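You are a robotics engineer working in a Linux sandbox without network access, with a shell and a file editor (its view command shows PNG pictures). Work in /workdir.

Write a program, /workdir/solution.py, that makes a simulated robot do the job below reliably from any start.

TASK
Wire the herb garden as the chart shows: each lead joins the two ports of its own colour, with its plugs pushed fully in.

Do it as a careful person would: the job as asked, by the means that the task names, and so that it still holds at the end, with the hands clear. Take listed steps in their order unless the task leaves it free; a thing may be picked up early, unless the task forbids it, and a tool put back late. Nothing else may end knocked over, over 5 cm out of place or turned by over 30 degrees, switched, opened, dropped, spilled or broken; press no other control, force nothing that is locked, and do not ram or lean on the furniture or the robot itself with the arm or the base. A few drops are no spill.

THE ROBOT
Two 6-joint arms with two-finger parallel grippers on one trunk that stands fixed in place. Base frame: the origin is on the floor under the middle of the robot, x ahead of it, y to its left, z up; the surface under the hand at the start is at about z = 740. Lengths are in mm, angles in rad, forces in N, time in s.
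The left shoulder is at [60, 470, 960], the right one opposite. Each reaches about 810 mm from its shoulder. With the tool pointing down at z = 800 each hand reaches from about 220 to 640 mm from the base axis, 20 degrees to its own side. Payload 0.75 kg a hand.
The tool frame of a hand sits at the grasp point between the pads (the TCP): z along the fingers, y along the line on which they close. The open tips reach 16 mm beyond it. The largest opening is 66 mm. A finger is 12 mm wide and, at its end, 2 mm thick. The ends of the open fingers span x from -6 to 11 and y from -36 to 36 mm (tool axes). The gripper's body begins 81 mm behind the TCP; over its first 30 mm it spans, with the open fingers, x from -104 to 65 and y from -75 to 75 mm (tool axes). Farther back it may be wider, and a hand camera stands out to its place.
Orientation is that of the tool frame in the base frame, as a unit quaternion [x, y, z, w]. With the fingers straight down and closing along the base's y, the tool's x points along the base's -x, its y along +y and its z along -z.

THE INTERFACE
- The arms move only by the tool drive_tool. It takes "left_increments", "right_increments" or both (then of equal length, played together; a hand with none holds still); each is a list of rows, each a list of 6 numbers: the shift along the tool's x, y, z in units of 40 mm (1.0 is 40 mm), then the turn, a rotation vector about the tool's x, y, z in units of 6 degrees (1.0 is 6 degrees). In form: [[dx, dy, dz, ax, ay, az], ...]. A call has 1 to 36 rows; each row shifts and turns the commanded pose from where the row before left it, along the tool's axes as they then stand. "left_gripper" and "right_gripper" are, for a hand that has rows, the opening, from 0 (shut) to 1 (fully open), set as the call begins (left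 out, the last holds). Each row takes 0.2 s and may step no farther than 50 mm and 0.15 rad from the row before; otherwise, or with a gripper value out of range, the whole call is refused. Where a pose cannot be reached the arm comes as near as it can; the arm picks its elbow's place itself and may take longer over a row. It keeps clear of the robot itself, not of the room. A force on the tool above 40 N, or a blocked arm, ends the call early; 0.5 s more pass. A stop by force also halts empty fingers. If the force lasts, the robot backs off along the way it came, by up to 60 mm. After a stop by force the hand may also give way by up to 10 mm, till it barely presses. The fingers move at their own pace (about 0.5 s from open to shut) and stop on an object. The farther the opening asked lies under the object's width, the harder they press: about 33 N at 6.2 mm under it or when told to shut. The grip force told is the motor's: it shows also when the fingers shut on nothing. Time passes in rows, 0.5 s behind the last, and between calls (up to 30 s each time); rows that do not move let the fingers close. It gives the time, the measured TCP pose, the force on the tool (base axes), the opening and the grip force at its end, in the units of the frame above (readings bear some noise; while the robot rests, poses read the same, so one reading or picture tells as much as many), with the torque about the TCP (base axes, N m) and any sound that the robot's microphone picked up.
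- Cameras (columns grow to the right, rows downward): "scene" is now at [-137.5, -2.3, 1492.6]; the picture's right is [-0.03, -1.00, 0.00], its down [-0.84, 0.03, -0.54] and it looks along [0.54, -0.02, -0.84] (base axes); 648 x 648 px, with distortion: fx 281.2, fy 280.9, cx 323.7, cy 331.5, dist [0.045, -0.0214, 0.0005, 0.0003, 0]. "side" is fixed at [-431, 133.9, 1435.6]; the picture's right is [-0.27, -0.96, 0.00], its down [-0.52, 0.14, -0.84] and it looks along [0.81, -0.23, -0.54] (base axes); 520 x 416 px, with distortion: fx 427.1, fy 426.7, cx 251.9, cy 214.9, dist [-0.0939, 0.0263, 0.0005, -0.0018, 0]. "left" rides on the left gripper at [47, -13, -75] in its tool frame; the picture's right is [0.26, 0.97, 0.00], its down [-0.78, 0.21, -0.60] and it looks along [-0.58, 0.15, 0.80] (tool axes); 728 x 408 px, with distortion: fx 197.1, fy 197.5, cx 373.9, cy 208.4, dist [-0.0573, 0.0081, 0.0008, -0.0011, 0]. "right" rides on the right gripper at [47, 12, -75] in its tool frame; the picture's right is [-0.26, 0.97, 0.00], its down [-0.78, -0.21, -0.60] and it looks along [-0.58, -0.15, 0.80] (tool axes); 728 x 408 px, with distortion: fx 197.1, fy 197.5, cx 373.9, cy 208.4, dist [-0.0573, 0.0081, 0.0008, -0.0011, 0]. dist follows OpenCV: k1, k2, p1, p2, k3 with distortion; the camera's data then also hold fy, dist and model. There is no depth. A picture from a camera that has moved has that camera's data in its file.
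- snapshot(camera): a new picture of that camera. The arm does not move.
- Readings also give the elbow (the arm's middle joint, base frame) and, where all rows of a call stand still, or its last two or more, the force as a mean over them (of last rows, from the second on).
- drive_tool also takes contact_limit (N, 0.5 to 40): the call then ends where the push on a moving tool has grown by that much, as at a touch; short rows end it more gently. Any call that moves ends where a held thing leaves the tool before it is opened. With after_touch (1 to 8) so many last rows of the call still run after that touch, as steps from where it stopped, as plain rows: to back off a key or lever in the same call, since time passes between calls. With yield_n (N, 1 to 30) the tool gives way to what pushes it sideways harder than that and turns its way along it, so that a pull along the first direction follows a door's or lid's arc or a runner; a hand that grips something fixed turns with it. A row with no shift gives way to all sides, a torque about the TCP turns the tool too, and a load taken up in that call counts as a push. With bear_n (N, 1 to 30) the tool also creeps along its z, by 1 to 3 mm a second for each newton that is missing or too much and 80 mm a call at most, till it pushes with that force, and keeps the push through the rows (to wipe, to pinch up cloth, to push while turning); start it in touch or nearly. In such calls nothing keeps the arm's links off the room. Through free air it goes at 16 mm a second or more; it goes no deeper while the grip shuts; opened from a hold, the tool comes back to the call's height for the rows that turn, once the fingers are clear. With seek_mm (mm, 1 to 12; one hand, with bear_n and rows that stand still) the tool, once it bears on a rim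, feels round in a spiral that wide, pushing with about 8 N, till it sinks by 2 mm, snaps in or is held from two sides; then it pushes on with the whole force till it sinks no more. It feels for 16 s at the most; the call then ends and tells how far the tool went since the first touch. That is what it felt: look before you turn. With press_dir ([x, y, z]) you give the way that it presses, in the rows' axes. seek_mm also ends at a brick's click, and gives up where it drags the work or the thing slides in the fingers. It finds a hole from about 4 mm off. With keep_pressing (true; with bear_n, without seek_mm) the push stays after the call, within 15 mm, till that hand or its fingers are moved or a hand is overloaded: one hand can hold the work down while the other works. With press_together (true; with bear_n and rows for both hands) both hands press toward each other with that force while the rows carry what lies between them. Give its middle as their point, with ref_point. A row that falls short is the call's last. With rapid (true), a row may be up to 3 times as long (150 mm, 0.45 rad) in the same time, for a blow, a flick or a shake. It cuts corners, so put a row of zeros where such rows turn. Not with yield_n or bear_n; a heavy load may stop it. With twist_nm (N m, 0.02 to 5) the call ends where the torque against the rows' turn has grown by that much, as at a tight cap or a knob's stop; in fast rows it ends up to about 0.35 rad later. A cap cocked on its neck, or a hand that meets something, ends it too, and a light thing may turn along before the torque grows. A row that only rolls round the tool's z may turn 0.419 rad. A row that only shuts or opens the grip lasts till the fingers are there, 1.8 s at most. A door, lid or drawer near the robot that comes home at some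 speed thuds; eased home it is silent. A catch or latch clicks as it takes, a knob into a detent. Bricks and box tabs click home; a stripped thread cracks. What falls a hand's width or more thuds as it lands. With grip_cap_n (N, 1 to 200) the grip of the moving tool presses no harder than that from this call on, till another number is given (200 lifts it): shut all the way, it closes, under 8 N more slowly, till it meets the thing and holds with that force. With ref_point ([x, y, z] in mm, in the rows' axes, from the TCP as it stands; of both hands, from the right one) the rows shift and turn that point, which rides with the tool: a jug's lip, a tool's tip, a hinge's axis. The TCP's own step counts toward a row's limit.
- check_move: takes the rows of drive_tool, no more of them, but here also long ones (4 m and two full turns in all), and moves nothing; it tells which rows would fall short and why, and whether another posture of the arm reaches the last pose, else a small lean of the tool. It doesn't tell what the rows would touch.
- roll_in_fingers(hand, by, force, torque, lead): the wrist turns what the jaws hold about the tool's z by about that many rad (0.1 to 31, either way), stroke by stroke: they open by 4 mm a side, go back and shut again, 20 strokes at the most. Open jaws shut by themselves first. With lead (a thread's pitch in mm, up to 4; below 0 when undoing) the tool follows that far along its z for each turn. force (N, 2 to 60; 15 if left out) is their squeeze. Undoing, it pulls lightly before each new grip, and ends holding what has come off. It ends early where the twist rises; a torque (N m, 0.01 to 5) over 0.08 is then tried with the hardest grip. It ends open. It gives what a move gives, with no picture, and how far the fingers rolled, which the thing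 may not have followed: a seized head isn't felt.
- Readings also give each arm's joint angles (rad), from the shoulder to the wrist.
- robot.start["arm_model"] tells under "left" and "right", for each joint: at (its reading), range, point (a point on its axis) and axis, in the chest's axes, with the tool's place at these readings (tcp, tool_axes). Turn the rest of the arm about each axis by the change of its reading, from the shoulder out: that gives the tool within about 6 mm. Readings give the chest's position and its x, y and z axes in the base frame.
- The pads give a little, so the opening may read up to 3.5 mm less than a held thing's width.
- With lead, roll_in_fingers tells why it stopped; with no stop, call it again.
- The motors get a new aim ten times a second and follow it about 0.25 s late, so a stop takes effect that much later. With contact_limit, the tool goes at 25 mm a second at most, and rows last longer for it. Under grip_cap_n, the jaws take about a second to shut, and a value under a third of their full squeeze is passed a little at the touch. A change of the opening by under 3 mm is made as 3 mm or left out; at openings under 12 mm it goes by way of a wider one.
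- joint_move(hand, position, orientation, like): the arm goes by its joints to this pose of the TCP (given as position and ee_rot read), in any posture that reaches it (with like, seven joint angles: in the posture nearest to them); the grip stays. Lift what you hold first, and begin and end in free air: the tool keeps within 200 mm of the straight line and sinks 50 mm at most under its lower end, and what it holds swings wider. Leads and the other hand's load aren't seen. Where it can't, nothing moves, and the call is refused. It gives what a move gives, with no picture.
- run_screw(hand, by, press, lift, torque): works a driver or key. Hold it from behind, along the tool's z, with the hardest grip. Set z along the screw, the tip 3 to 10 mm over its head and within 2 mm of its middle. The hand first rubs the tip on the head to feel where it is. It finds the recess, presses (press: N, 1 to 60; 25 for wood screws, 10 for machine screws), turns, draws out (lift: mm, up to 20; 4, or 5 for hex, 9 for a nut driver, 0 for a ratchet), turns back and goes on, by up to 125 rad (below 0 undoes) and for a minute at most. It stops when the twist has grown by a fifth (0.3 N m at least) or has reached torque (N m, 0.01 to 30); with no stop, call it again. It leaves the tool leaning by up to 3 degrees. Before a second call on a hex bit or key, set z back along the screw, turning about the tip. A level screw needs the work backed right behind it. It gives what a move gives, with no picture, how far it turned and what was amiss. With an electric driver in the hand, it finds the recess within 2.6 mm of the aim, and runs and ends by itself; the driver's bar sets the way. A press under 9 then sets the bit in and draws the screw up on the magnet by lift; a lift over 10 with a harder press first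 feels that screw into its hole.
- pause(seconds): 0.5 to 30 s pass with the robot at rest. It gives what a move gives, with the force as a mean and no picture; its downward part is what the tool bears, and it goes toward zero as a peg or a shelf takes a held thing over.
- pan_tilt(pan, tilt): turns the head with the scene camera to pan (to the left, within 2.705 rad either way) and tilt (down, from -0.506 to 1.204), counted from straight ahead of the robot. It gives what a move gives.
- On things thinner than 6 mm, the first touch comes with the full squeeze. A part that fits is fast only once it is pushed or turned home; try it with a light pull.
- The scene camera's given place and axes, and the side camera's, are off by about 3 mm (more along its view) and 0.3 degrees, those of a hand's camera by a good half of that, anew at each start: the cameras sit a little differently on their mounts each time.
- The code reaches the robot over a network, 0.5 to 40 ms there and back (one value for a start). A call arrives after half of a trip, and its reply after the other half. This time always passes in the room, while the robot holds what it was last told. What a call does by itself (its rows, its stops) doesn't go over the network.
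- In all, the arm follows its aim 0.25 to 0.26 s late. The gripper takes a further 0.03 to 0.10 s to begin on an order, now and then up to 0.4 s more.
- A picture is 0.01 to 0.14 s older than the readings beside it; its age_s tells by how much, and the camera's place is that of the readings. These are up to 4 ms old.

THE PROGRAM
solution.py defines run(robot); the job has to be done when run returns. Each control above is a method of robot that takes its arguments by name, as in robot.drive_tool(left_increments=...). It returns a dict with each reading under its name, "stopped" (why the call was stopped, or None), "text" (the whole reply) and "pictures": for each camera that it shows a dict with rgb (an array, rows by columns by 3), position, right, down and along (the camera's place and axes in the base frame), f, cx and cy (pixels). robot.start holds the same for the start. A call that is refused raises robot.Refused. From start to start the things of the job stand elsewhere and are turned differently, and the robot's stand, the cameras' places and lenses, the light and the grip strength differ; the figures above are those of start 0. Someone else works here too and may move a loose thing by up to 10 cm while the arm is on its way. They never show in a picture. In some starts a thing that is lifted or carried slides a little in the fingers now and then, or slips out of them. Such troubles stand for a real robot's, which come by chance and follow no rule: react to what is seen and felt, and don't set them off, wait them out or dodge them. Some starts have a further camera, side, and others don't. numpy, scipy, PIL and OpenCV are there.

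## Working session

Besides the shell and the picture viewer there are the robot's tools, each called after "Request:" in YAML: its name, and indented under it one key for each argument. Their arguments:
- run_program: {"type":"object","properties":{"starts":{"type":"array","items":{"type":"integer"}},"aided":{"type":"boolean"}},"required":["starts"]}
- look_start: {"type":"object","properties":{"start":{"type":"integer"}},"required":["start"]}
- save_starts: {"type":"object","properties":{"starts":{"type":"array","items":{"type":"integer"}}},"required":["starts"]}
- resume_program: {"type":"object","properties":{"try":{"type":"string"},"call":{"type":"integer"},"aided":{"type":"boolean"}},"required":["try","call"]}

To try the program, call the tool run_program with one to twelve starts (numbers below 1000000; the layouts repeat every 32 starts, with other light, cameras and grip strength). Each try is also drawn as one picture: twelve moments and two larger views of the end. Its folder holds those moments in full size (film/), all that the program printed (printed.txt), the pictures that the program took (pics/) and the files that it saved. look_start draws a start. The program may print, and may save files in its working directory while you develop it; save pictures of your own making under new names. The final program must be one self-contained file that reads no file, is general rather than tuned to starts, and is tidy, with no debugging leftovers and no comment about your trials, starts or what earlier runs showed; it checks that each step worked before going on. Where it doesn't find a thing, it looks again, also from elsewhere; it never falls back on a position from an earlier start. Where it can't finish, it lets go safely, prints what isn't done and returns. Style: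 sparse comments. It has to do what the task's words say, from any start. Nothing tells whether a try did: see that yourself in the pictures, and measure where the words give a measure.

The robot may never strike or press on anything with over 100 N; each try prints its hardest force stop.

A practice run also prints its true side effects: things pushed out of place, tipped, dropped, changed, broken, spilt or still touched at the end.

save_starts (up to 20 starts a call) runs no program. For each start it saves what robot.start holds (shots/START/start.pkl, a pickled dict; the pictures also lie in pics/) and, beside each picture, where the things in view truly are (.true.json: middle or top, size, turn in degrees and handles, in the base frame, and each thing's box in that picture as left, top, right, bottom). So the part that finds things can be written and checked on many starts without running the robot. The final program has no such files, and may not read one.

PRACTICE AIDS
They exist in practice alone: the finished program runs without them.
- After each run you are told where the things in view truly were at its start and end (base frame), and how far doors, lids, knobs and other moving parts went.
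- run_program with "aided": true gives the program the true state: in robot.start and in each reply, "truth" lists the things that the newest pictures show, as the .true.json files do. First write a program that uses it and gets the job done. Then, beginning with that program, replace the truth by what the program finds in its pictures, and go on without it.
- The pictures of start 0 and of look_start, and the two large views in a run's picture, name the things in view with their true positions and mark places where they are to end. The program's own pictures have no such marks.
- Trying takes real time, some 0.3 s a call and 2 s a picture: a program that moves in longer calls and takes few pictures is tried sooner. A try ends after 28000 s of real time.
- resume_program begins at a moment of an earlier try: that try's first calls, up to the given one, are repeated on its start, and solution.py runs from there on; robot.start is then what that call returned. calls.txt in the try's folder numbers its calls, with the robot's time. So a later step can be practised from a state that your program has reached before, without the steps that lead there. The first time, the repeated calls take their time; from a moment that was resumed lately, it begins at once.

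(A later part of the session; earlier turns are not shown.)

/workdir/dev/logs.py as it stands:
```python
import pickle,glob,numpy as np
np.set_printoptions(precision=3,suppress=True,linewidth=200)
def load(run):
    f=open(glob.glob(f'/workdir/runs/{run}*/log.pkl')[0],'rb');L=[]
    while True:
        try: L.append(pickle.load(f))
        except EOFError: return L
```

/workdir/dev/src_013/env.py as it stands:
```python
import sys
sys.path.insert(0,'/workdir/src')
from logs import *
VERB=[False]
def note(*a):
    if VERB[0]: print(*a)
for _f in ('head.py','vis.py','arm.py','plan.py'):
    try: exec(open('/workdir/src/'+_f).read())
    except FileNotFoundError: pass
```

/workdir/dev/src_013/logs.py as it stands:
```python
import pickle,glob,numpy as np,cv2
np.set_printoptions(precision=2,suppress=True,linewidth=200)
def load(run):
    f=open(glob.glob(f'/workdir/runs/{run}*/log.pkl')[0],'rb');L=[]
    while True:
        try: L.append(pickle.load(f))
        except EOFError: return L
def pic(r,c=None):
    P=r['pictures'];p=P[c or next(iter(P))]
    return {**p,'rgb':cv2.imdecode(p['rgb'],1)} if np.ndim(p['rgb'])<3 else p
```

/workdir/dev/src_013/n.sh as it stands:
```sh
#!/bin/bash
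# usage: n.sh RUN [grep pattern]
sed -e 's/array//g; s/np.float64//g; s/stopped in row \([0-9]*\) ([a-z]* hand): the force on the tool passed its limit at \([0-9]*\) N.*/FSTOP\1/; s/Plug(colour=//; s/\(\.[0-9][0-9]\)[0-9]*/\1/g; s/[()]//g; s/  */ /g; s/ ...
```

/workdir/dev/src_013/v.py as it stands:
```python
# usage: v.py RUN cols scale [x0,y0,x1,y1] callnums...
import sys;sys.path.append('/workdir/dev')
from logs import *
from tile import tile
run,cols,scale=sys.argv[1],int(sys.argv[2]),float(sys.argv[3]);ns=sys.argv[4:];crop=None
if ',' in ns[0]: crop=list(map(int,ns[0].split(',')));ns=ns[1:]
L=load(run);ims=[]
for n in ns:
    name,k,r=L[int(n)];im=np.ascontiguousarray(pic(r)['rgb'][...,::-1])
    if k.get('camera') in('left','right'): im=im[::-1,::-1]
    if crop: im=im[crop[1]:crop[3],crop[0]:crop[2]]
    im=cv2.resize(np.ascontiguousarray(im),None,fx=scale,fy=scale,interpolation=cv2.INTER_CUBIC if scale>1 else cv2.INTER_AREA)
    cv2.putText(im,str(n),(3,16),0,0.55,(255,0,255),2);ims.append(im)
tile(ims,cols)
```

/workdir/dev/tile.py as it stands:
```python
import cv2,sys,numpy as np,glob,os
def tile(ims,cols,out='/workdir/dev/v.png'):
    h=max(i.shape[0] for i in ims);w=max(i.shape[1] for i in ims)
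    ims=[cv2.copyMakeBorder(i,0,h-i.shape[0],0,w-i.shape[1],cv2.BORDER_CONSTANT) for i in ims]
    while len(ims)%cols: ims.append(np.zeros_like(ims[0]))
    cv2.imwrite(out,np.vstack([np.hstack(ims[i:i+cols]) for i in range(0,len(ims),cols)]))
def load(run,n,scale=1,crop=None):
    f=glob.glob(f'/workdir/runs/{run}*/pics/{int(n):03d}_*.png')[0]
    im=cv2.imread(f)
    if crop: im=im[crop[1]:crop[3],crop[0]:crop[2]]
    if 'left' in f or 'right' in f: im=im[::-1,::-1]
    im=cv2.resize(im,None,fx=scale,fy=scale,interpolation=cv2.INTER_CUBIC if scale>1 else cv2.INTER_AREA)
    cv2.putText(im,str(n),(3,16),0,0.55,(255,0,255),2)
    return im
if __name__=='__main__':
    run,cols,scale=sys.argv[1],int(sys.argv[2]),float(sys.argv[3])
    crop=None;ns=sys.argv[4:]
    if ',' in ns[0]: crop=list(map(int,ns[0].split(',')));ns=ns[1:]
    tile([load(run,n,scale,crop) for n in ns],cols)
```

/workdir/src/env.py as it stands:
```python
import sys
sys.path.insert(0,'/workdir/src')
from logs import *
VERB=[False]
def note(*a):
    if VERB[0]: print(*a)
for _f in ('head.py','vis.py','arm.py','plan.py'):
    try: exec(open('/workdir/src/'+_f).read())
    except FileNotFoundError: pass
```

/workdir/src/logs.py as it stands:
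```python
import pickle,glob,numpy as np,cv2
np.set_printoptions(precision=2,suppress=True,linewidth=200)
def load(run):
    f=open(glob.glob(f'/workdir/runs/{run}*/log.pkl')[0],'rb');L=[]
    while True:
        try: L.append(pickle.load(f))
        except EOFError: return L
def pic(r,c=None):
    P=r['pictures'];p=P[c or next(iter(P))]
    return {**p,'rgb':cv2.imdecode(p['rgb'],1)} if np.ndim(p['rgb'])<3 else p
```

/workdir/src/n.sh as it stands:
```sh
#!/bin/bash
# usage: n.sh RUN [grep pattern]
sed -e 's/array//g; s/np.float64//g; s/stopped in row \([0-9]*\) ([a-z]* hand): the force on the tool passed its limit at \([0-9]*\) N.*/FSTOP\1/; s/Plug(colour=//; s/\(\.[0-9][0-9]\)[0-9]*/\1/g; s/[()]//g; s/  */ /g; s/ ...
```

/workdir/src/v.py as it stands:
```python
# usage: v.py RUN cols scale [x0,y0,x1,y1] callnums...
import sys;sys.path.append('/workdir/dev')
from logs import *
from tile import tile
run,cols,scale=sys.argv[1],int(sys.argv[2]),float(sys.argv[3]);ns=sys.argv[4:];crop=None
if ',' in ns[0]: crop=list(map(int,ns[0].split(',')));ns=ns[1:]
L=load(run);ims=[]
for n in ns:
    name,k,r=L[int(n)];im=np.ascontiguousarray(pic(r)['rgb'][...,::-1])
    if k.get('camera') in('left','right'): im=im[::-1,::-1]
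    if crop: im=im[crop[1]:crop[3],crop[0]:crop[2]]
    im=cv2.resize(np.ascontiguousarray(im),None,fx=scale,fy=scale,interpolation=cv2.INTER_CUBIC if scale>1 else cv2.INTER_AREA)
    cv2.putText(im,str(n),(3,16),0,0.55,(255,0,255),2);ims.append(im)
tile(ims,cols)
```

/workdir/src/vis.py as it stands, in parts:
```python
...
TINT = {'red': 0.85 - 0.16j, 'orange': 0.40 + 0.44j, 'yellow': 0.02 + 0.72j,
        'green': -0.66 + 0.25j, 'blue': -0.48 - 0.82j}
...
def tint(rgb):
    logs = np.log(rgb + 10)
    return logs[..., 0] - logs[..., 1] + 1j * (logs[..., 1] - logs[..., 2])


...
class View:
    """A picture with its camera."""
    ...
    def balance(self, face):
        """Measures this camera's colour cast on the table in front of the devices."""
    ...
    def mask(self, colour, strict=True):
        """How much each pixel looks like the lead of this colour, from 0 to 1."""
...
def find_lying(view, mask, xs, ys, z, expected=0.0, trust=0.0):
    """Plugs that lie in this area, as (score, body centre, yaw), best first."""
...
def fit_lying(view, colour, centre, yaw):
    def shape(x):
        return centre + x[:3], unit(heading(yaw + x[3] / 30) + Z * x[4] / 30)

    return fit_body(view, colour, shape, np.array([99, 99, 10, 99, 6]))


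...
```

Request:
run_program:
  starts: [1,9,2,3]
  aided: true

```text
start 1: the program ran to its end; ended at 237 s after 162 calls; force stops 0; side effects: none; picture: runs/016_start1/film.png
truly, at the start (base frame, mm): red lead middle [474.0, 64.0, 743.0]; red plug middle [436.0, 363.0, 747.0], turned 8.0 degrees; red plug middle [511.0, -235.0, 747.0], turned -173.0 degrees; yellow lead middle [447.0, -119.0, 744.0]; yellow plug middle [438.0, 94.0, 747.0], turned 3.0 degrees; yellow plug middle [455.0, -331.0, 747.0], turned -178.0 degrees; green lead middle [421.0, -20.0, 744.0]; green plug middle [435.0, 179.0, 747.0], turned 175.0 degrees; green plug middle [398.0, -219.0, 747.0], turned -18.0 degrees; blue lead middle [418.0, -255.0, 743.0]; blue plug middle [370.0, 26.0, 747.0], turned 7.0 degrees; blue plug middle [459.0, -538.0, 747.0], turned -171.0 degrees; orange lead middle [393.0, -41.0, 744.0]; orange plug middle [367.0, 273.0, 747.0], turned 5.0 degrees; orange plug middle [415.0, -356.0, 747.0], turned -177.0 degrees
truly, at the end (base frame, mm): red lead middle [494.0, 169.0, 753.0]; red plug middle [424.0, 394.0, 747.0], turned 61.0 degrees; red plug middle [551.0, -8.0, 782.0], turned -90.0 degrees; yellow lead middle [490.0, -1.0, 744.0]; yellow plug middle [442.0, 160.0, 747.0], turned 23.0 degrees; yellow plug middle [412.0, -134.0, 747.0], turned 174.0 degrees; green lead middle [417.0, -20.0, 744.0]; green plug middle [421.0, 180.0, 747.0], turned 5.0 degrees; green plug middle [392.0, -218.0, 747.0], turned 169.0 degrees; blue lead middle [405.0, -231.0, 753.0]; blue plug middle [367.0, 23.0, 747.0], turned 10.0 degrees; blue plug middle [551.0, -330.0, 782.0], turned -93.0 degrees; orange lead middle [393.0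, -41.0, 744.0]; orange plug middle [367.0, 274.0, 747.0], turned 5.0 degrees; orange plug middle [415.0, -356.0, 747.0], turned -177.0 degrees
Not done: the red port at y = 300 has no plug pushed home.
Not done: the orange port at y = -426 has no plug pushed home.
Not done: the yellow port at y = 36 has no plug pushed home.
Not done: the green port at y = -238 has no plug pushed home.
Not done: the orange port at y = -90 has no plug pushed home.
Not done: the yellow port at y = 164 has no plug pushed home.
Not done: the green port at y = -132 has no plug pushed home.
Not done: the blue port at y = -50 has no plug pushed home.

start 9: the program ran to its end; ended at 227 s after 156 calls; force stops 0; side effects: none; picture: runs/016_start9/film.png
truly, at the start (base frame, mm): red lead middle [450.0, 61.0, 743.0]; red plug middle [403.0, 358.0, 747.0], turned 9.0 degrees; red plug middle [495.0, -237.0, 747.0], turned -172.0 degrees; yellow lead middle [425.0, -49.0, 745.0]; yellow plug middle [438.0, 161.0, 747.0], turned 1.0 degrees; yellow plug middle [359.0, -247.0, 747.0], turned 153.0 degrees; green lead middle [399.0, 65.0, 746.0]; green plug middle [439.0, 259.0, 747.0], turned 177.0 degrees; green plug middle [317.0, -116.0, 747.0], turned -32.0 degrees; blue lead middle [423.0, -91.0, 743.0]; blue plug middle [385.0, 193.0, 747.0], turned 4.0 degrees; blue plug middle [467.0, -375.0, 747.0], turned -173.0 degrees; orange lead middle [368.0, -59.0, 743.0]; orange plug middle [344.0, 256.0, 747.0], turned 5.0 degrees; orange plug middle [391.0, -374.0, 747.0], turned -176.0 degrees
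truly, at the end (base frame, mm): red lead middle [472.0, 113.0, 753.0]; red plug middle [407.0, 365.0, 747.0], turned -178.0 degrees; red plug middle [551.0, 42.0, 782.0], turned 90.0 degrees; yellow lead middle [425.0, -48.0, 745.0]; yellow plug middle [443.0, 162.0, 747.0], turned 1.0 degrees; yellow plug middle [361.0, -249.0, 747.0], turned 153.0 degrees; green lead middle [395.0, 66.0, 746.0]; green plug middle [440.0, 259.0, 747.0], turned 176.0 degrees; green plug middle [317.0, -118.0, 747.0], turned -26.0 degrees; blue lead middle [425.0, -96.0, 743.0]; blue plug middle [386.0, 188.0, 747.0], turned 7.0 degrees; blue plug middle [468.0, -379.0, 747.0], turned 158.0 degrees; orange lead middle [366.0, -59.0, 743.0]; orange plug middle [345.0, 256.0, 747.0], turned 11.0 degrees; orange plug middle [392.0, -374.0, 747.0], turned -178.0 degrees
Not done: the red port at y = 354 has no plug pushed home.
Not done: the orange port at y = -40 has no plug pushed home.
Not done: the yellow port at y = 86 has no plug pushed home.
Not done: the green port at y = -190 has no plug pushed home.
Not done: the blue port at y = -278 has no plug pushed home.
Not done: the orange port at y = -378 has no plug pushed home.
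Not done: the yellow port at y = 218 has no plug pushed home.
Not done: the green port at y = -84 has no plug pushed home.
Not done: the blue port at y = 0 has no plug pushed home.

start 2: the program ran to its end; ended at 211 s after 153 calls; force stops 1, the hardest at 40 N; side effects: none; picture: runs/016_start2/film.png
truly, at the start (base frame, mm): red lead middle [447.0, 16.0, 743.0]; red plug middle [428.0, 317.0, 747.0], turned 4.0 degrees; red plug middle [464.0, -284.0, 747.0], turned -177.0 degrees; yellow lead middle [386.0, -143.0, 744.0]; yellow plug middle [387.0, 70.0, 747.0], turned 0.0 degrees; yellow plug middle [384.0, -355.0, 747.0], turned 179.0 degrees; green lead middle [350.0, 76.0, 744.0]; green plug middle [337.0, 275.0, 747.0], turned -177.0 degrees; green plug middle [365.0, -124.0, 747.0], turned 5.0 degrees; blue lead middle [352.0, -219.0, 743.0]; blue plug middle [325.0, 67.0, 747.0], turned 6.0 degrees; blue plug middle [378.0, -504.0, 747.0], turned -175.0 degrees; orange lead middle [288.0, 26.0, 743.0]; orange plug middle [275.0, 342.0, 747.0], turned 3.0 degrees; orange plug middle [299.0, -290.0, 747.0], turned -178.0 degrees; wiring chart middle [715.0, 423.0, 865.0], turned -77.0 degrees
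truly, at the end (base frame, mm): red lead middle [387.0, 121.0, 758.0]; red plug middle [501.0, 300.0, 782.0], turned -90.0 degrees; red plug middle [501.0, -8.0, 782.0], turned -90.0 degrees; yellow lead middle [396.0, -54.0, 749.0]; yellow plug middle [361.0, 102.0, 747.0], turned -178.0 degrees; yellow plug middle [315.0, -161.0, 747.0], turned 166.0 degrees; green lead middle [350.0, 75.0, 744.0]; green plug middle [336.0, 275.0, 747.0], turned -177.0 degrees; green plug middle [365.0, -125.0, 747.0], turned 4.0 degrees; blue lead middle [352.0, -219.0, 743.0]; blue plug middle [325.0, 67.0, 747.0], turned 6.0 degrees; blue plug middle [378.0, -504.0, 747.0], turned -175.0 degrees; orange lead middle [288.0, 26.0, 743.0]; orange plug middle [275.0, 342.0, 747.0], turned 3.0 degrees; orange plug middle [299.0, -290.0, 747.0], turned -178.0 degrees
Not done: the orange port at y = -92 has no plug pushed home.
Not done: the yellow port at y = 166 has no plug pushed home.
Not done: the green port at y = -242 has no plug pushed home.
Not done: the blue port at y = -334 has no plug pushed home.
Not done: the orange port at y = -434 has no plug pushed home.
Not done: the yellow port at y = 36 has no plug pushed home.
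Not done: the green port at y = -134 has no plug pushed home.
Not done: the blue port at y = -48 has no plug pushed home.

start 3: the program ran to its end; ended at 212 s after 150 calls; force stops 1, the hardest at 40 N; side effects: none; picture: runs/016_start3/film.png
truly, at the start (base frame, mm): red lead middle [448.0, -29.0, 743.0]; red plug middle [392.0, 267.0, 747.0], turned 8.0 degrees; red plug middle [510.0, -324.0, 747.0], turned -171.0 degrees; yellow lead middle [436.0, -195.0, 744.0]; yellow plug middle [455.0, 17.0, 747.0], turned -4.0 degrees; yellow plug middle [416.0, -406.0, 747.0], turned 174.0 degrees; green lead middle [425.0, 66.0, 747.0]; green plug middle [438.0, 266.0, 747.0], turned 176.0 degrees; green plug middle [427.0, -134.0, 747.0], turned 1.0 degrees; blue lead middle [470.0, -213.0, 744.0]; blue plug middle [508.0, 65.0, 747.0], turned -171.0 degrees; blue plug middle [422.0, -491.0, 747.0], turned -9.0 degrees; orange lead middle [337.0, -56.0, 743.0]; orange plug middle [336.0, 260.0, 747.0], turned 0.0 degrees; orange plug middle [335.0, -372.0, 747.0], turned 179.0 degrees
truly, at the end (base frame, mm): red lead middle [432.0, 6.0, 755.0]; red plug middle [371.0, 264.0, 747.0], turned -168.0 degrees; red plug middle [551.0, -58.0, 782.0], turned -91.0 degrees; yellow lead middle [432.0, -195.0, 744.0]; yellow plug middle [455.0, 15.0, 747.0], turned 164.0 degrees; yellow plug middle [417.0, -407.0, 747.0], turned 160.0 degrees; green lead middle [421.0, 66.0, 745.0]; green plug middle [426.0, 266.0, 747.0], turned -2.0 degrees; green plug middle [415.0, -134.0, 747.0], turned 178.0 degrees; blue lead middle [434.0, -270.0, 752.0]; blue plug middle [551.0, -100.0, 782.0], turned 84.0 degrees; blue plug middle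 [412.0, -541.0, 747.0], turned 160.0 degrees; orange lead middle [337.0, -56.0, 743.0]; orange plug middle [336.0, 260.0, 747.0], turned 0.0 degrees; orange plug middle [335.0, -372.0, 747.0], turned 179.0 degrees
Not done: the red port at y = 250 has no plug pushed home.
Not done: the orange port at y = -478 has no plug pushed home.
Not done: the yellow port at y = 114 has no plug pushed home.
Not done: the green port at y = -288 has no plug pushed home.
Not done: the orange port at y = -140 has no plug pushed home.
Not done: the yellow port at y = -16 has no plug pushed home.
Not done: the green port at y = -182 has no plug pushed home.
Not done: the blue port at y = -378 has no plug pushed home.
```

```bash
cd /workdir/src; for s in 1 9; do echo == $s; W=150 ./n.sh 016_start$s 'PLUG|MOVE|FAIL|RESULT|mouth|aim [8]|push|skew|again|CUT|REFUSED|laid' | head -70; done
```

```text
== 1
PLUG 'red', centre=[512.5, -223.5, 747. ], yaw=4.81 right [37. 15. 24.] [558. -6. 782.] 7.14 t 8.30
 skew [-2.6 -1.5 2.4]
 skew [-0.1 -1. 0. ]
 mouth [558. -11.2 778.7] [0. -5.2 -3.3]
 aim 8 [-1.9 0.5 -1.1] [0. 0.6 0.4] [-11. -12.1 3.6] [526, -8, 783, 95, 89]
 push F 6.00 21.88 d 12.73 g 6.64 [0.5 -1.1] [4.8 11. -11.5] False [532, -8, 783, 97, 88]
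 push F 6.00 21.88 d 15.80 g 3.06 [-1.3 0.2] [-1.7 3.3 -10. ] False [535, -9, 783, 97, 88]
 push F 6.00 21.88 d 19.57 g 3.77 [-1.5 0.3] [-9. -5.9 2.6] False [539, -8, 782, 89, 91]
 push F 6.00 21.88 d 21.43 g 1.86 [-1. -1.] [-13.1 -7.5 7. ] False [540, -8, 782, 86, 91]
 push F 9.00 21.88 d 23.24 g 1.81 [0. -1.7] [-19.4 -10.2 8.3] False [541, -8, 782, 87, 91]
 push F 12.00 21.88 d 25.84 g 2.60 [0.3 -1.6] [-20.2 -9.5 8. ] False [543, -8, 782, 87, 91]
 push F 12.00 21.88 d 28.94 g 3.10 [0.1 -1.7] [-21. -9.6 7.7] False [545, -8, 782, 87, 91]
 push F 12.00 21.88 d 32.00 g 3.06 [0.3 -2. ] [-24.8 -15. 7.8] False [547, -8, 782, 87, 91]
 push F 12.00 21.88 d 35.18 g 3.19 [0.4 -2.2] [-18.5 -8.2 8.2] False [549, -8, 782, 87, 91]
 push F 12.00 21.88 d 37.94 g 2.76 [0.6 -2.4] [-17.6 -8.9 8.3] True [551, -8, 782, 87, 90]
 push F 12.00 21.88 d 39.75 g 1.81 [0.5 -2.8] [-23.2 -11.7 10.4] True [551, -8, 782, 88, 90]
 push F 15.00 21.88 d 40.87 g 1.12 [0.9 -3.6] [-23. -9.3 9.6] True [551, -8, 782, 88, 90]
 push F 18.00 21.88 d 41.67 g 0.80 [1.3 -3.8] [-23. -6.7 8.3] True [551, -8, 782, 89, 90]
 push F 21.00 21.88 d 42.48 g 0.81 [1.1 -3.8] [-26.3 -8.5 5.2] True [551, -8, 782, 89, 90]
 push F 24.00 21.88 d 43.73 g 1.24 [1.3 -4.2] [-24.2 -5.9 6.6] True [551, -8, 782, 89, 90]
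 push F 27.00 21.88 d 44.31 g 0.59 [1.2 -4.4] [-29.6 -11.1 8.2] True [551, -8, 782, 91, 90]
 RESULT red 0.11 True [551, -8, 782, 91, 90] t 95.80
PLUG 'blue', centre=[455.5, -522.5, 747. ], yaw=1.99 right [25. 0. 0.] [558. -326. 782.] 0.49 t 104.50
 skew [-0.1 2.3 0.1]
 skew [-0.2 0.1 -0.6]
 mouth [555.3 -335.9 778.2] [-2.7 -9.9 -3.8]
 FAIL blue turned
PLUG 'blue', centre=[455.5, -522.5, 747. ], yaw=-1.42 right [30. 0. -6.] [558. -326. 782.] 0.00 t 131.90
 aim 8 [0.1 0.2 0.6] [0. -0.9 -0.4] [-11.6 -3.8 4.8] [530, -331, 782, 92, 90]
 push F 6.00 21.76 d 14.67 g 6.60 [0.2 0.6] [-7.4 -2. 2. ] False [536, -330, 782, 96, 90]
 push F 6.00 21.76 d 18.76 g 4.09 [0.2 0.9] [-14.3 -2.5 5.1] False [540, -330, 782, 82, 91]
 push F 6.00 21.76 d 19.99 g 1.23 [0.4 -0.3] [-24.3 -4.6 9.2] False [541, -330, 782, 76, 91]
 push F 9.00 21.76 d 21.45 g 1.47 [0.8 -1. ] [-22.3 -5.8 7.5] False [542, -330, 782, 81, 91]
 push F 12.00 21.76 d 24.12 g 2.67 [0.6 -0.6] [-20.9 -2.8 8. ] False [544, -330, 782, 82, 91]
 push F 12.00 21.76 d 27.52 g 3.39 [0.5 -0.3] [-24.5 -5.3 7.8] False [548, -330, 782, 82, 91]
 push F 12.00 21.76 d 31.32 g 3.80 [0.3 -0.5] [-19.3 -2.4 9.2] True [551, -330, 782, 82, 91]
 push F 12.00 21.76 d 32.06 g 0.73 [0.4 -0.5] [-30.8 -5.9 8.6] True [551, -330, 782, 83, 91]
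 push F 15.00 21.76 d 32.62 g 0.56 [0.4 -1.1] [-31.2 -6.9 7.6] True [551, -330, 782, 86, 90]
 RESULT blue -1.31 True [551, -330, 782, 85, 90] t 187.60
MOVE 'yellow', centre=[455. , -317.5, 747. ], yaw=4.79 right [15. 0.] t 194.40
 laid [0.9 1.2 -4.5] 12.40
== 9
MOVE 'red', centre=[496. , -224.5, 747. ], yaw=4.89 right [15. 10.] t 17.80
 laid [1. 0.6 -3.5] 12.60
MOVE 'red', centre=[401. , -77.5, 747. ], yaw=3.74 right [-15. 0.] t 64.20
 laid [0.4 1.7 0.9] 12.60
PLUG 'red', centre=[425. , 5.5, 747. ], yaw=0.78 left [30. -15. -18.] [559. 46. 782.] 7.90 t 118.00
 skew [-1.4 0.2 1.4]
 skew [0. -0.1 0. ]
 mouth [559.8 41.3 780.3] [0.8 -4.7 -1.7]
 aim 8 [-8. -4.1 -4.7] [0. 0.4 0.3] [-21.9 16.5 3.8] [522, 38, 777, 68, 80]
 aim 8 [-0.6 0.6 0.3] [0. 1.1 -0.4] [-12.1 13.7 3.7] [526, 42, 782, 89, 90]
 push F 6.00 17.54 d 12.44 g 5.00 [0.6 0.3] [-14.3 12.2 3.9] False [531, 43, 783, 86, 88]
 push F 6.00 17.54 d 16.13 g 3.69 [1.5 1.3] [-17.7 13.5 3.7] False [535, 42, 783, 86, 88]
 push F 6.00 17.54 d 20.37 g 4.24 [1.4 1.2] [-17.4 13.9 2.3] False [539, 42, 782, 88, 89]
 push F 6.00 17.54 d 22.30 g 1.93 [1.1 0.6] [-23.5 16.5 7.7] False [541, 42, 782, 89, 90]
 push F 9.00 17.54 d 24.41 g 2.11 [0.6 -0. ] [-19.8 12.8 3.2] False [543, 42, 782, 90, 90]
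 push F 9.00 17.54 d 26.42 g 2.01 [0.7 -0.1] [-20.7 13.8 3.4] False [546, 42, 782, 89, 90]
 push F 9.00 17.54 d 29.09 g 2.67 [0.9 0.1] [-22.8 15. 6.2] False [548, 42, 782, 90, 90]
 push F 9.00 17.54 d 31.75 g 2.66 [1. -0.1] [-22.8 14.6 4.9] True [551, 42, 782, 90, 90]
 push F 9.00 17.54 d 32.07 g 0.32 [0.8 -0.1] [-27.8 19.3 6.2] True [551, 42, 782, 90, 90]
 RESULT red 0.33 True [551, 42, 782, 90, 90] t 192.20
PLUG 'blue', centre=[468. , -365.5, 747. ], yaw=1.83 right [30. 0. 0.] [559. -278. 782.] 1.67 t 199.70
 skew [-0.3 1.4 -0.5]
 skew [-0.1 0.2 -0.7]
 mouth [555.9 -263.9 780.1] [-3.1 14.1 -1.9]
 FAIL blue unseen
```

```bash
cd /workdir/src; for s in 2 3; do echo == $s; W=140 ./n.sh 016_start$s 'PLUG|MOVE|FAIL|RESULT|mouth|aim [8]|again|CUT|REFUSED|laid|spot' | head -70; done; W=190 ./n.sh 016_start9 'PLUG|MOVE|FAIL|spot|^ (red|blue) |lying|pic|laid'
```

```text
== 2
PLUG 'red', centre=[471., -277., 747.], yaw=4.79 right [25. 15. 24.] [514. -8. 782.] 13.59 t 7.30
 mouth [510.6 -15.5 772.3] [-3.4 -7.5 -9.7]
 aim 8 [-2. 0.8 -0.3] [0. 1.4 1.1] [-13.3 -13.6 3. ] [477, -8, 783, 94, 89]
 RESULT red 0.63 True [501, -8, 782, 90, 90] t 88.20
PLUG 'red', centre=[427.5, 323. , 747. ], yaw=2.09 left [25. -8. 0.] [514. 302. 782.] 5.59 t 95.30
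 mouth [506. 297.7 781.7] [-8. -4.3 -0.3]
 aim 8 [-1.5 0.1 -1.5] [0. -0.2 0.9] [-13.4 7.1 1.8] [478, 300, 781, 91, 92]
 CUT left FSTOP9
 RESULT red 0.15 True [501, 300, 782, 90, 90] t 163.80
MOVE 'yellow', centre=[391., -348., 747.], yaw=4.71 right [15. 0.] t 170.30
 spot 6.65, 'yellow', centre=[334., -160., 747.], yaw=-1.57
 laid [-0.1 -0.4 -2.1] 12.70
== 3
MOVE 'blue', centre=[515. , 55.5, 747. ], yaw=1.65 left [0. -18.] t 12.60
 spot 4.03, 'blue', centre=[402., 10., 747.], yaw=1.96
 laid [1.5 -2.2 5. ] 12.30
PLUG 'blue', centre=[403.5, 14.5, 747. ], yaw=2.25 right [30. 0. 12.] [558. -98. 782.] 1.04 t 63.40
 mouth [563.1 -116.8 773.2] [5.1 -18.8 -8.8]
 aim 8 [-1.5 0.5 -2.2] [0. 0.2 0.2] [-14.8 -10.2 1.7] [527, -100, 782, 89, 90]
 RESULT blue 0.57 True [551, -100, 782, 83, 90] t 130.60
PLUG 'red', centre=[513., -313., 747.], yaw=4.89 right [30. 15. 18.] [558. -56. 782.] 5.87 t 137.80
 mouth [564.7 -73.5 773.5] [6.7 -17.5 -8.5]
 aim 8 [-0.7 -1. -0.7] [0. -1.2 1.3] [-13.7 -12.3 3.5] [526, -58, 783, 102, 88]
 CUT right FSTOP5
 RESULT red 0.40 True [551, -58, 782, 89, 90] t 204.60
 pic 6 scene
 pic 8 scene
 pic 10 scene
 pic 11 scene
 red [1.03, [410.5, 355. ], 99, 0.8, [496. , -224.5], 280] [403, 358, 747, 99, 495, -237, 747, 98]
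 blue [0.73, [392. , 187.5], 81, 0.48, [466. , -361.5], 295] [385, 193, 747, 94, 467, -375, 747, 97]
MOVE 'red', centre=[496. , -224.5, 747. ], yaw=4.89 right [15. 10.] t 17.80
 pic 14 right
 lying 1.30 [503. -220.5 747. ] 280.42 [503.9, -221.4, 743.3], [0.2, -1. , 0.1], 0.89
 pic 16 right
 lying 1.30 [499.9 -223.9 743.3] 280.42 [500. , -220.2, 742.6], [0.1, -1. , -0. ], 0.90
 pic 18 right
 lying 1.30 [498.5 -223.2 742.6] 280.42 [497.9, -218.9, 743.1], [0.2, -1. , -0. ], 0.85
 spot 5.17, 'red', centre=[403., -60., 747.], yaw=-1.57
 laid [1. 0.6 -3.5] 12.60
 pic 45 scene
 red [1.0, [410. , 361.5], 90, 0.94, [401. , -77.5], 215] [402, 364, 747, 95, 389, -86, 747, 32]
 blue [0.74, [392. , 187.5], 85, 0.48, [466. , -361.5], 295] [385, 193, 747, 94, 467, -375, 747, 97]
MOVE 'red', centre=[401. , -77.5, 747. ], yaw=3.74 right [-15. 0.] t 64.20
 pic 48 right
 lying 1.30 [402. -69. 747.] 214.58 [400.1, -69. , 740.6], [-0.8, -0.5, -0.1], 0.89
 pic 50 right
 lying 1.30 [394.6 -70. 740.6] 214.58 [397.4, -69.3, 739.9], [-0.8, -0.5, -0.1], 0.84
 pic 52 right
 lying 1.30 [397.4 -66.3 739.9] 210.00 [396.1, -68.6, 740.9], [-0.8, -0.5, -0.1], 0.89
 spot 3.06, 'red', centre=[411., -10., 747.], yaw=-1.96
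 laid [0.4 1.7 0.9] 12.60
 pic 78 scene
 red [1.03, [425. , 5.5], 45, 0.99, [412. , 361.5], 90] [405, 365, 747, 91, 425, 8, 749, 39]
 blue [0.72, [392. , 186.5], 76, 0.46, [466., -360.], 115] [386, 193, 747, 95, 468, -375, 747, 93]
PLUG 'red', centre=[425. , 5.5, 747. ], yaw=0.78 left [30. -15. -18.] [559. 46. 782.] 7.90 t 118.00
 pic 81 left
 pic 83 left
 pic 87 left
 lying 1.30 [426. 5. 747.] 45.00 [425.6, 4.4, 744.7], [0.7, 0.7, -0. ], 0.70
 pic 89 left
 lying 1.30 [427.6 7.9 744.7] 45.00 [424.3, 3.9, 746.8], [0.7, 0.7, -0. ], 0.67
 pic 91 left
 lying 1.30 [427.3 6.9 746.8] 45.00 [424.1, 3.4, 747.4], [0.7, 0.7, -0. ], 0.70
 pic 109 left
 pic 114 left
 pic 121 left
 pic 137 left
 pic 142 scene
 red [1.03, [414. , 361.5], 90, 0.58, [545. , 47.5], 180] [407, 365, 747, 92, 551, 42, 782, 0]
 blue [0.71, [392., 182.], 90, 0.46, [468. , -365.5], 105] [386, 188, 747, 97, 468, -379, 747, 68]
PLUG 'blue', centre=[468. , -365.5, 747. ], yaw=1.83 right [30. 0. 0.] [559. -278. 782.] 1.67 t 199.70
 pic 145 right
 pic 147 right
 pic 152 right
 lying 1.13 [460. -381. 747.] 274.58 [454.6, -366.6, 721.5], [0.1, -1. , -0.1], 0.60
 lying 0.36 [457. -337.5 747. ] 90.00 None
 FAIL blue unseen
```

```bash
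cd /workdir/src; python3 v.py 016_start9 1 3.0 170,240,500,345 11 45 78 142; cp ../dev/v.png ../dev/m0.png; python3 v.py 016_start9 2 1.0 152 147
```

```text
(no output)
```

View /workdir/dev/m0.png

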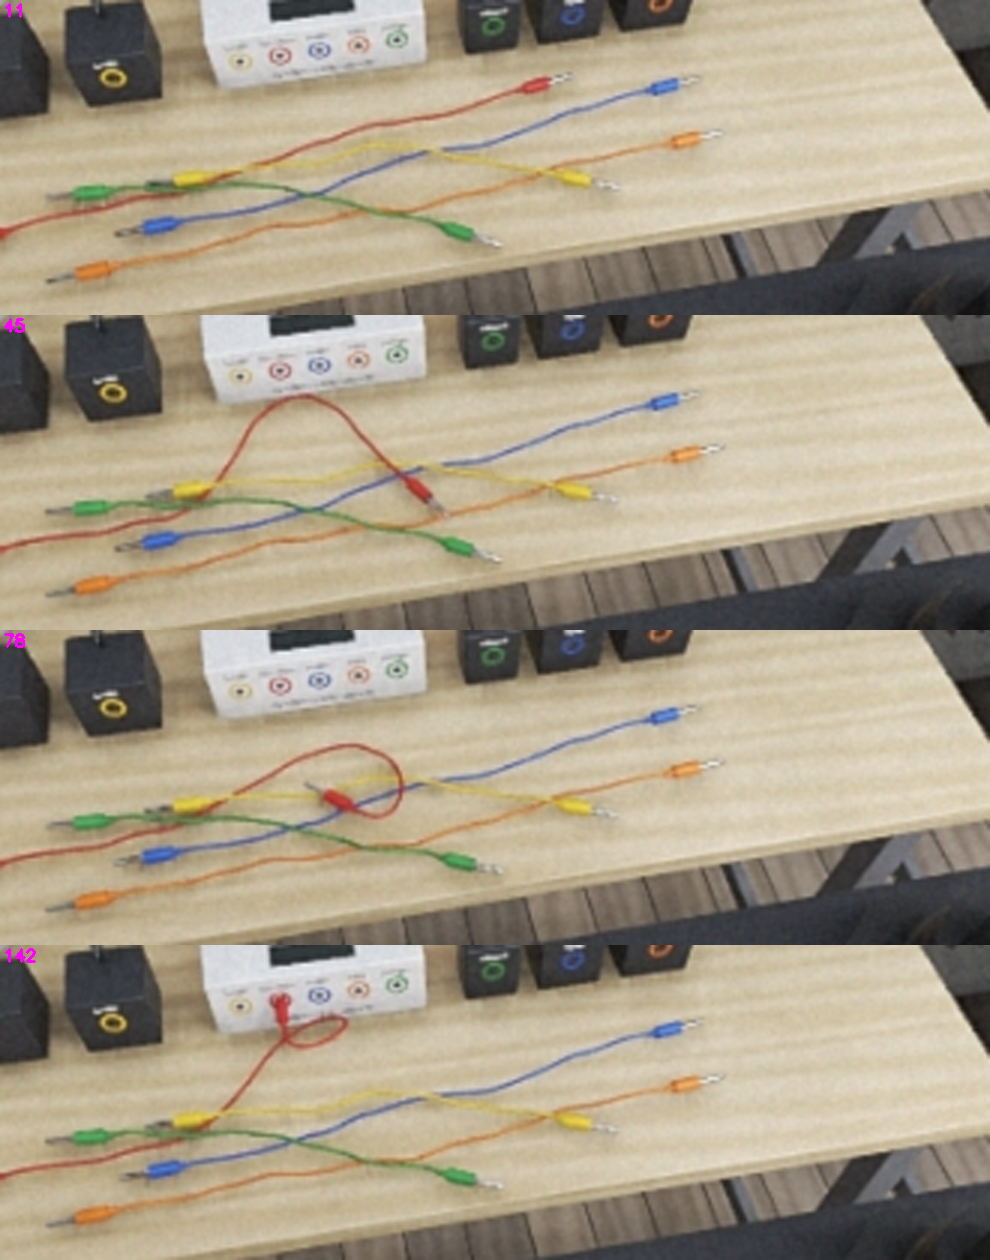

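View /workdir/dev/v.png

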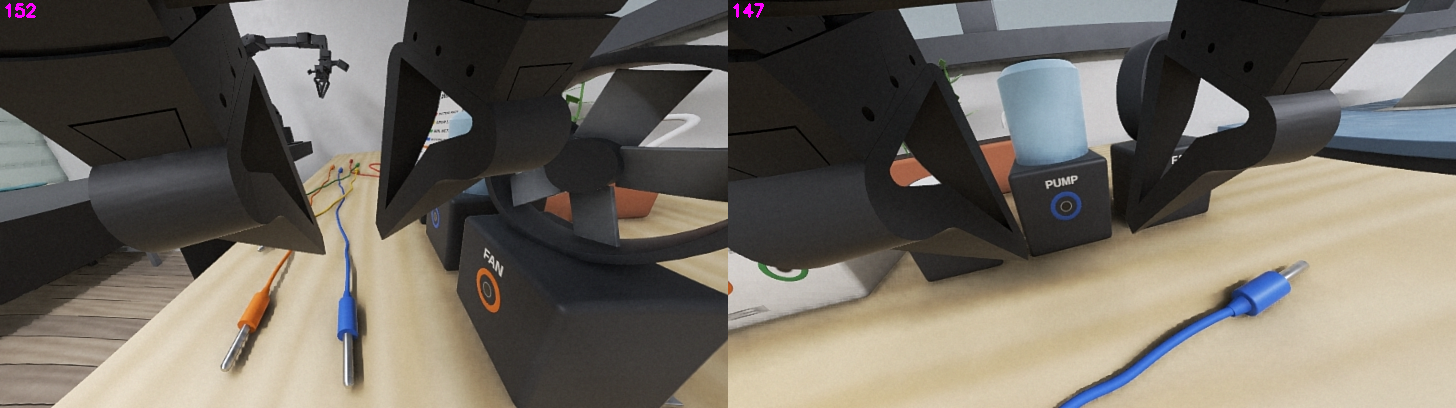

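```bash
cd /workdir/src; cat > a15.py <<'E'
import env
from env import *
import sys
sys.path.append('/workdir/dev')
from tile import tile
L=load('016_start9');ims=[]
w=View(pic(L[14][2])).balance(559);ws=View(pic(L[11][2])).balance(559);print(w,ws)
for n,wood,(x0,y0,x1,y1),s in ((152,w,(330,0,430,130),4),(142,ws,(370,255,420,320),8)):
    v=View(pic(L[n][2]),wood);u=(tint(v.rgb)-v.wood)/TINT['blue']
    for im in (v.rgb[...,::-1],np.dstack([v.mask('blue')*255]*3),np.dstack([np.clip(u.real,0,1.27)*200]*3)):
        ims.append(cv2.resize(np.uint8(im[y0:y1,x0:x1]),None,fx=s,fy=s,interpolation=cv2.INTER_NEAREST))
    print(np.sort(u.real[y0:y1,x0:x1].ravel())[::-1][[0,5,10,20,50]])
tile(ims,3)
v=View(pic(L[152][2]),w)
for z in (747,742,737):
    f=find_lying(v,v.mask('blue'),np.arange(420,500,1.5),np.arange(-420,-320,1.5),z)[0];print(f,fit_lying(v,'blue',f[1],f[2]))
E
python3 a15.py
```

```text
(0.059838295+0.1211822j) (0.06394935+0.15905905j)
[1.13 1.08 1.05 1.04 1.03]
[0.78 0.71 0.7  0.63 0.3 ]
(np.float64(1.26651132106781), array([ 462., -381.,  747.]), np.float64(4.79238898038469)) (array([ 457.12, -365.91,  720.75]), array([ 0.11, -0.99, -0.1 ]), np.float64(0.578125))
(np.float64(1.2345720529556274), array([ 460.5, -378. ,  742. ]), np.float64(4.79238898038469)) (array([ 457.24, -366.22,  721.29]), array([ 0.11, -0.99, -0.09]), np.float64(0.578125))
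(np.float64(1.2846157550811768), array([ 460.5, -375. ,  737. ]), np.float64(4.79238898038469)) (array([ 457.18, -366.02,  721.03]), array([ 0.11, -0.99, -0.09]), np.float64(0.59375))
```

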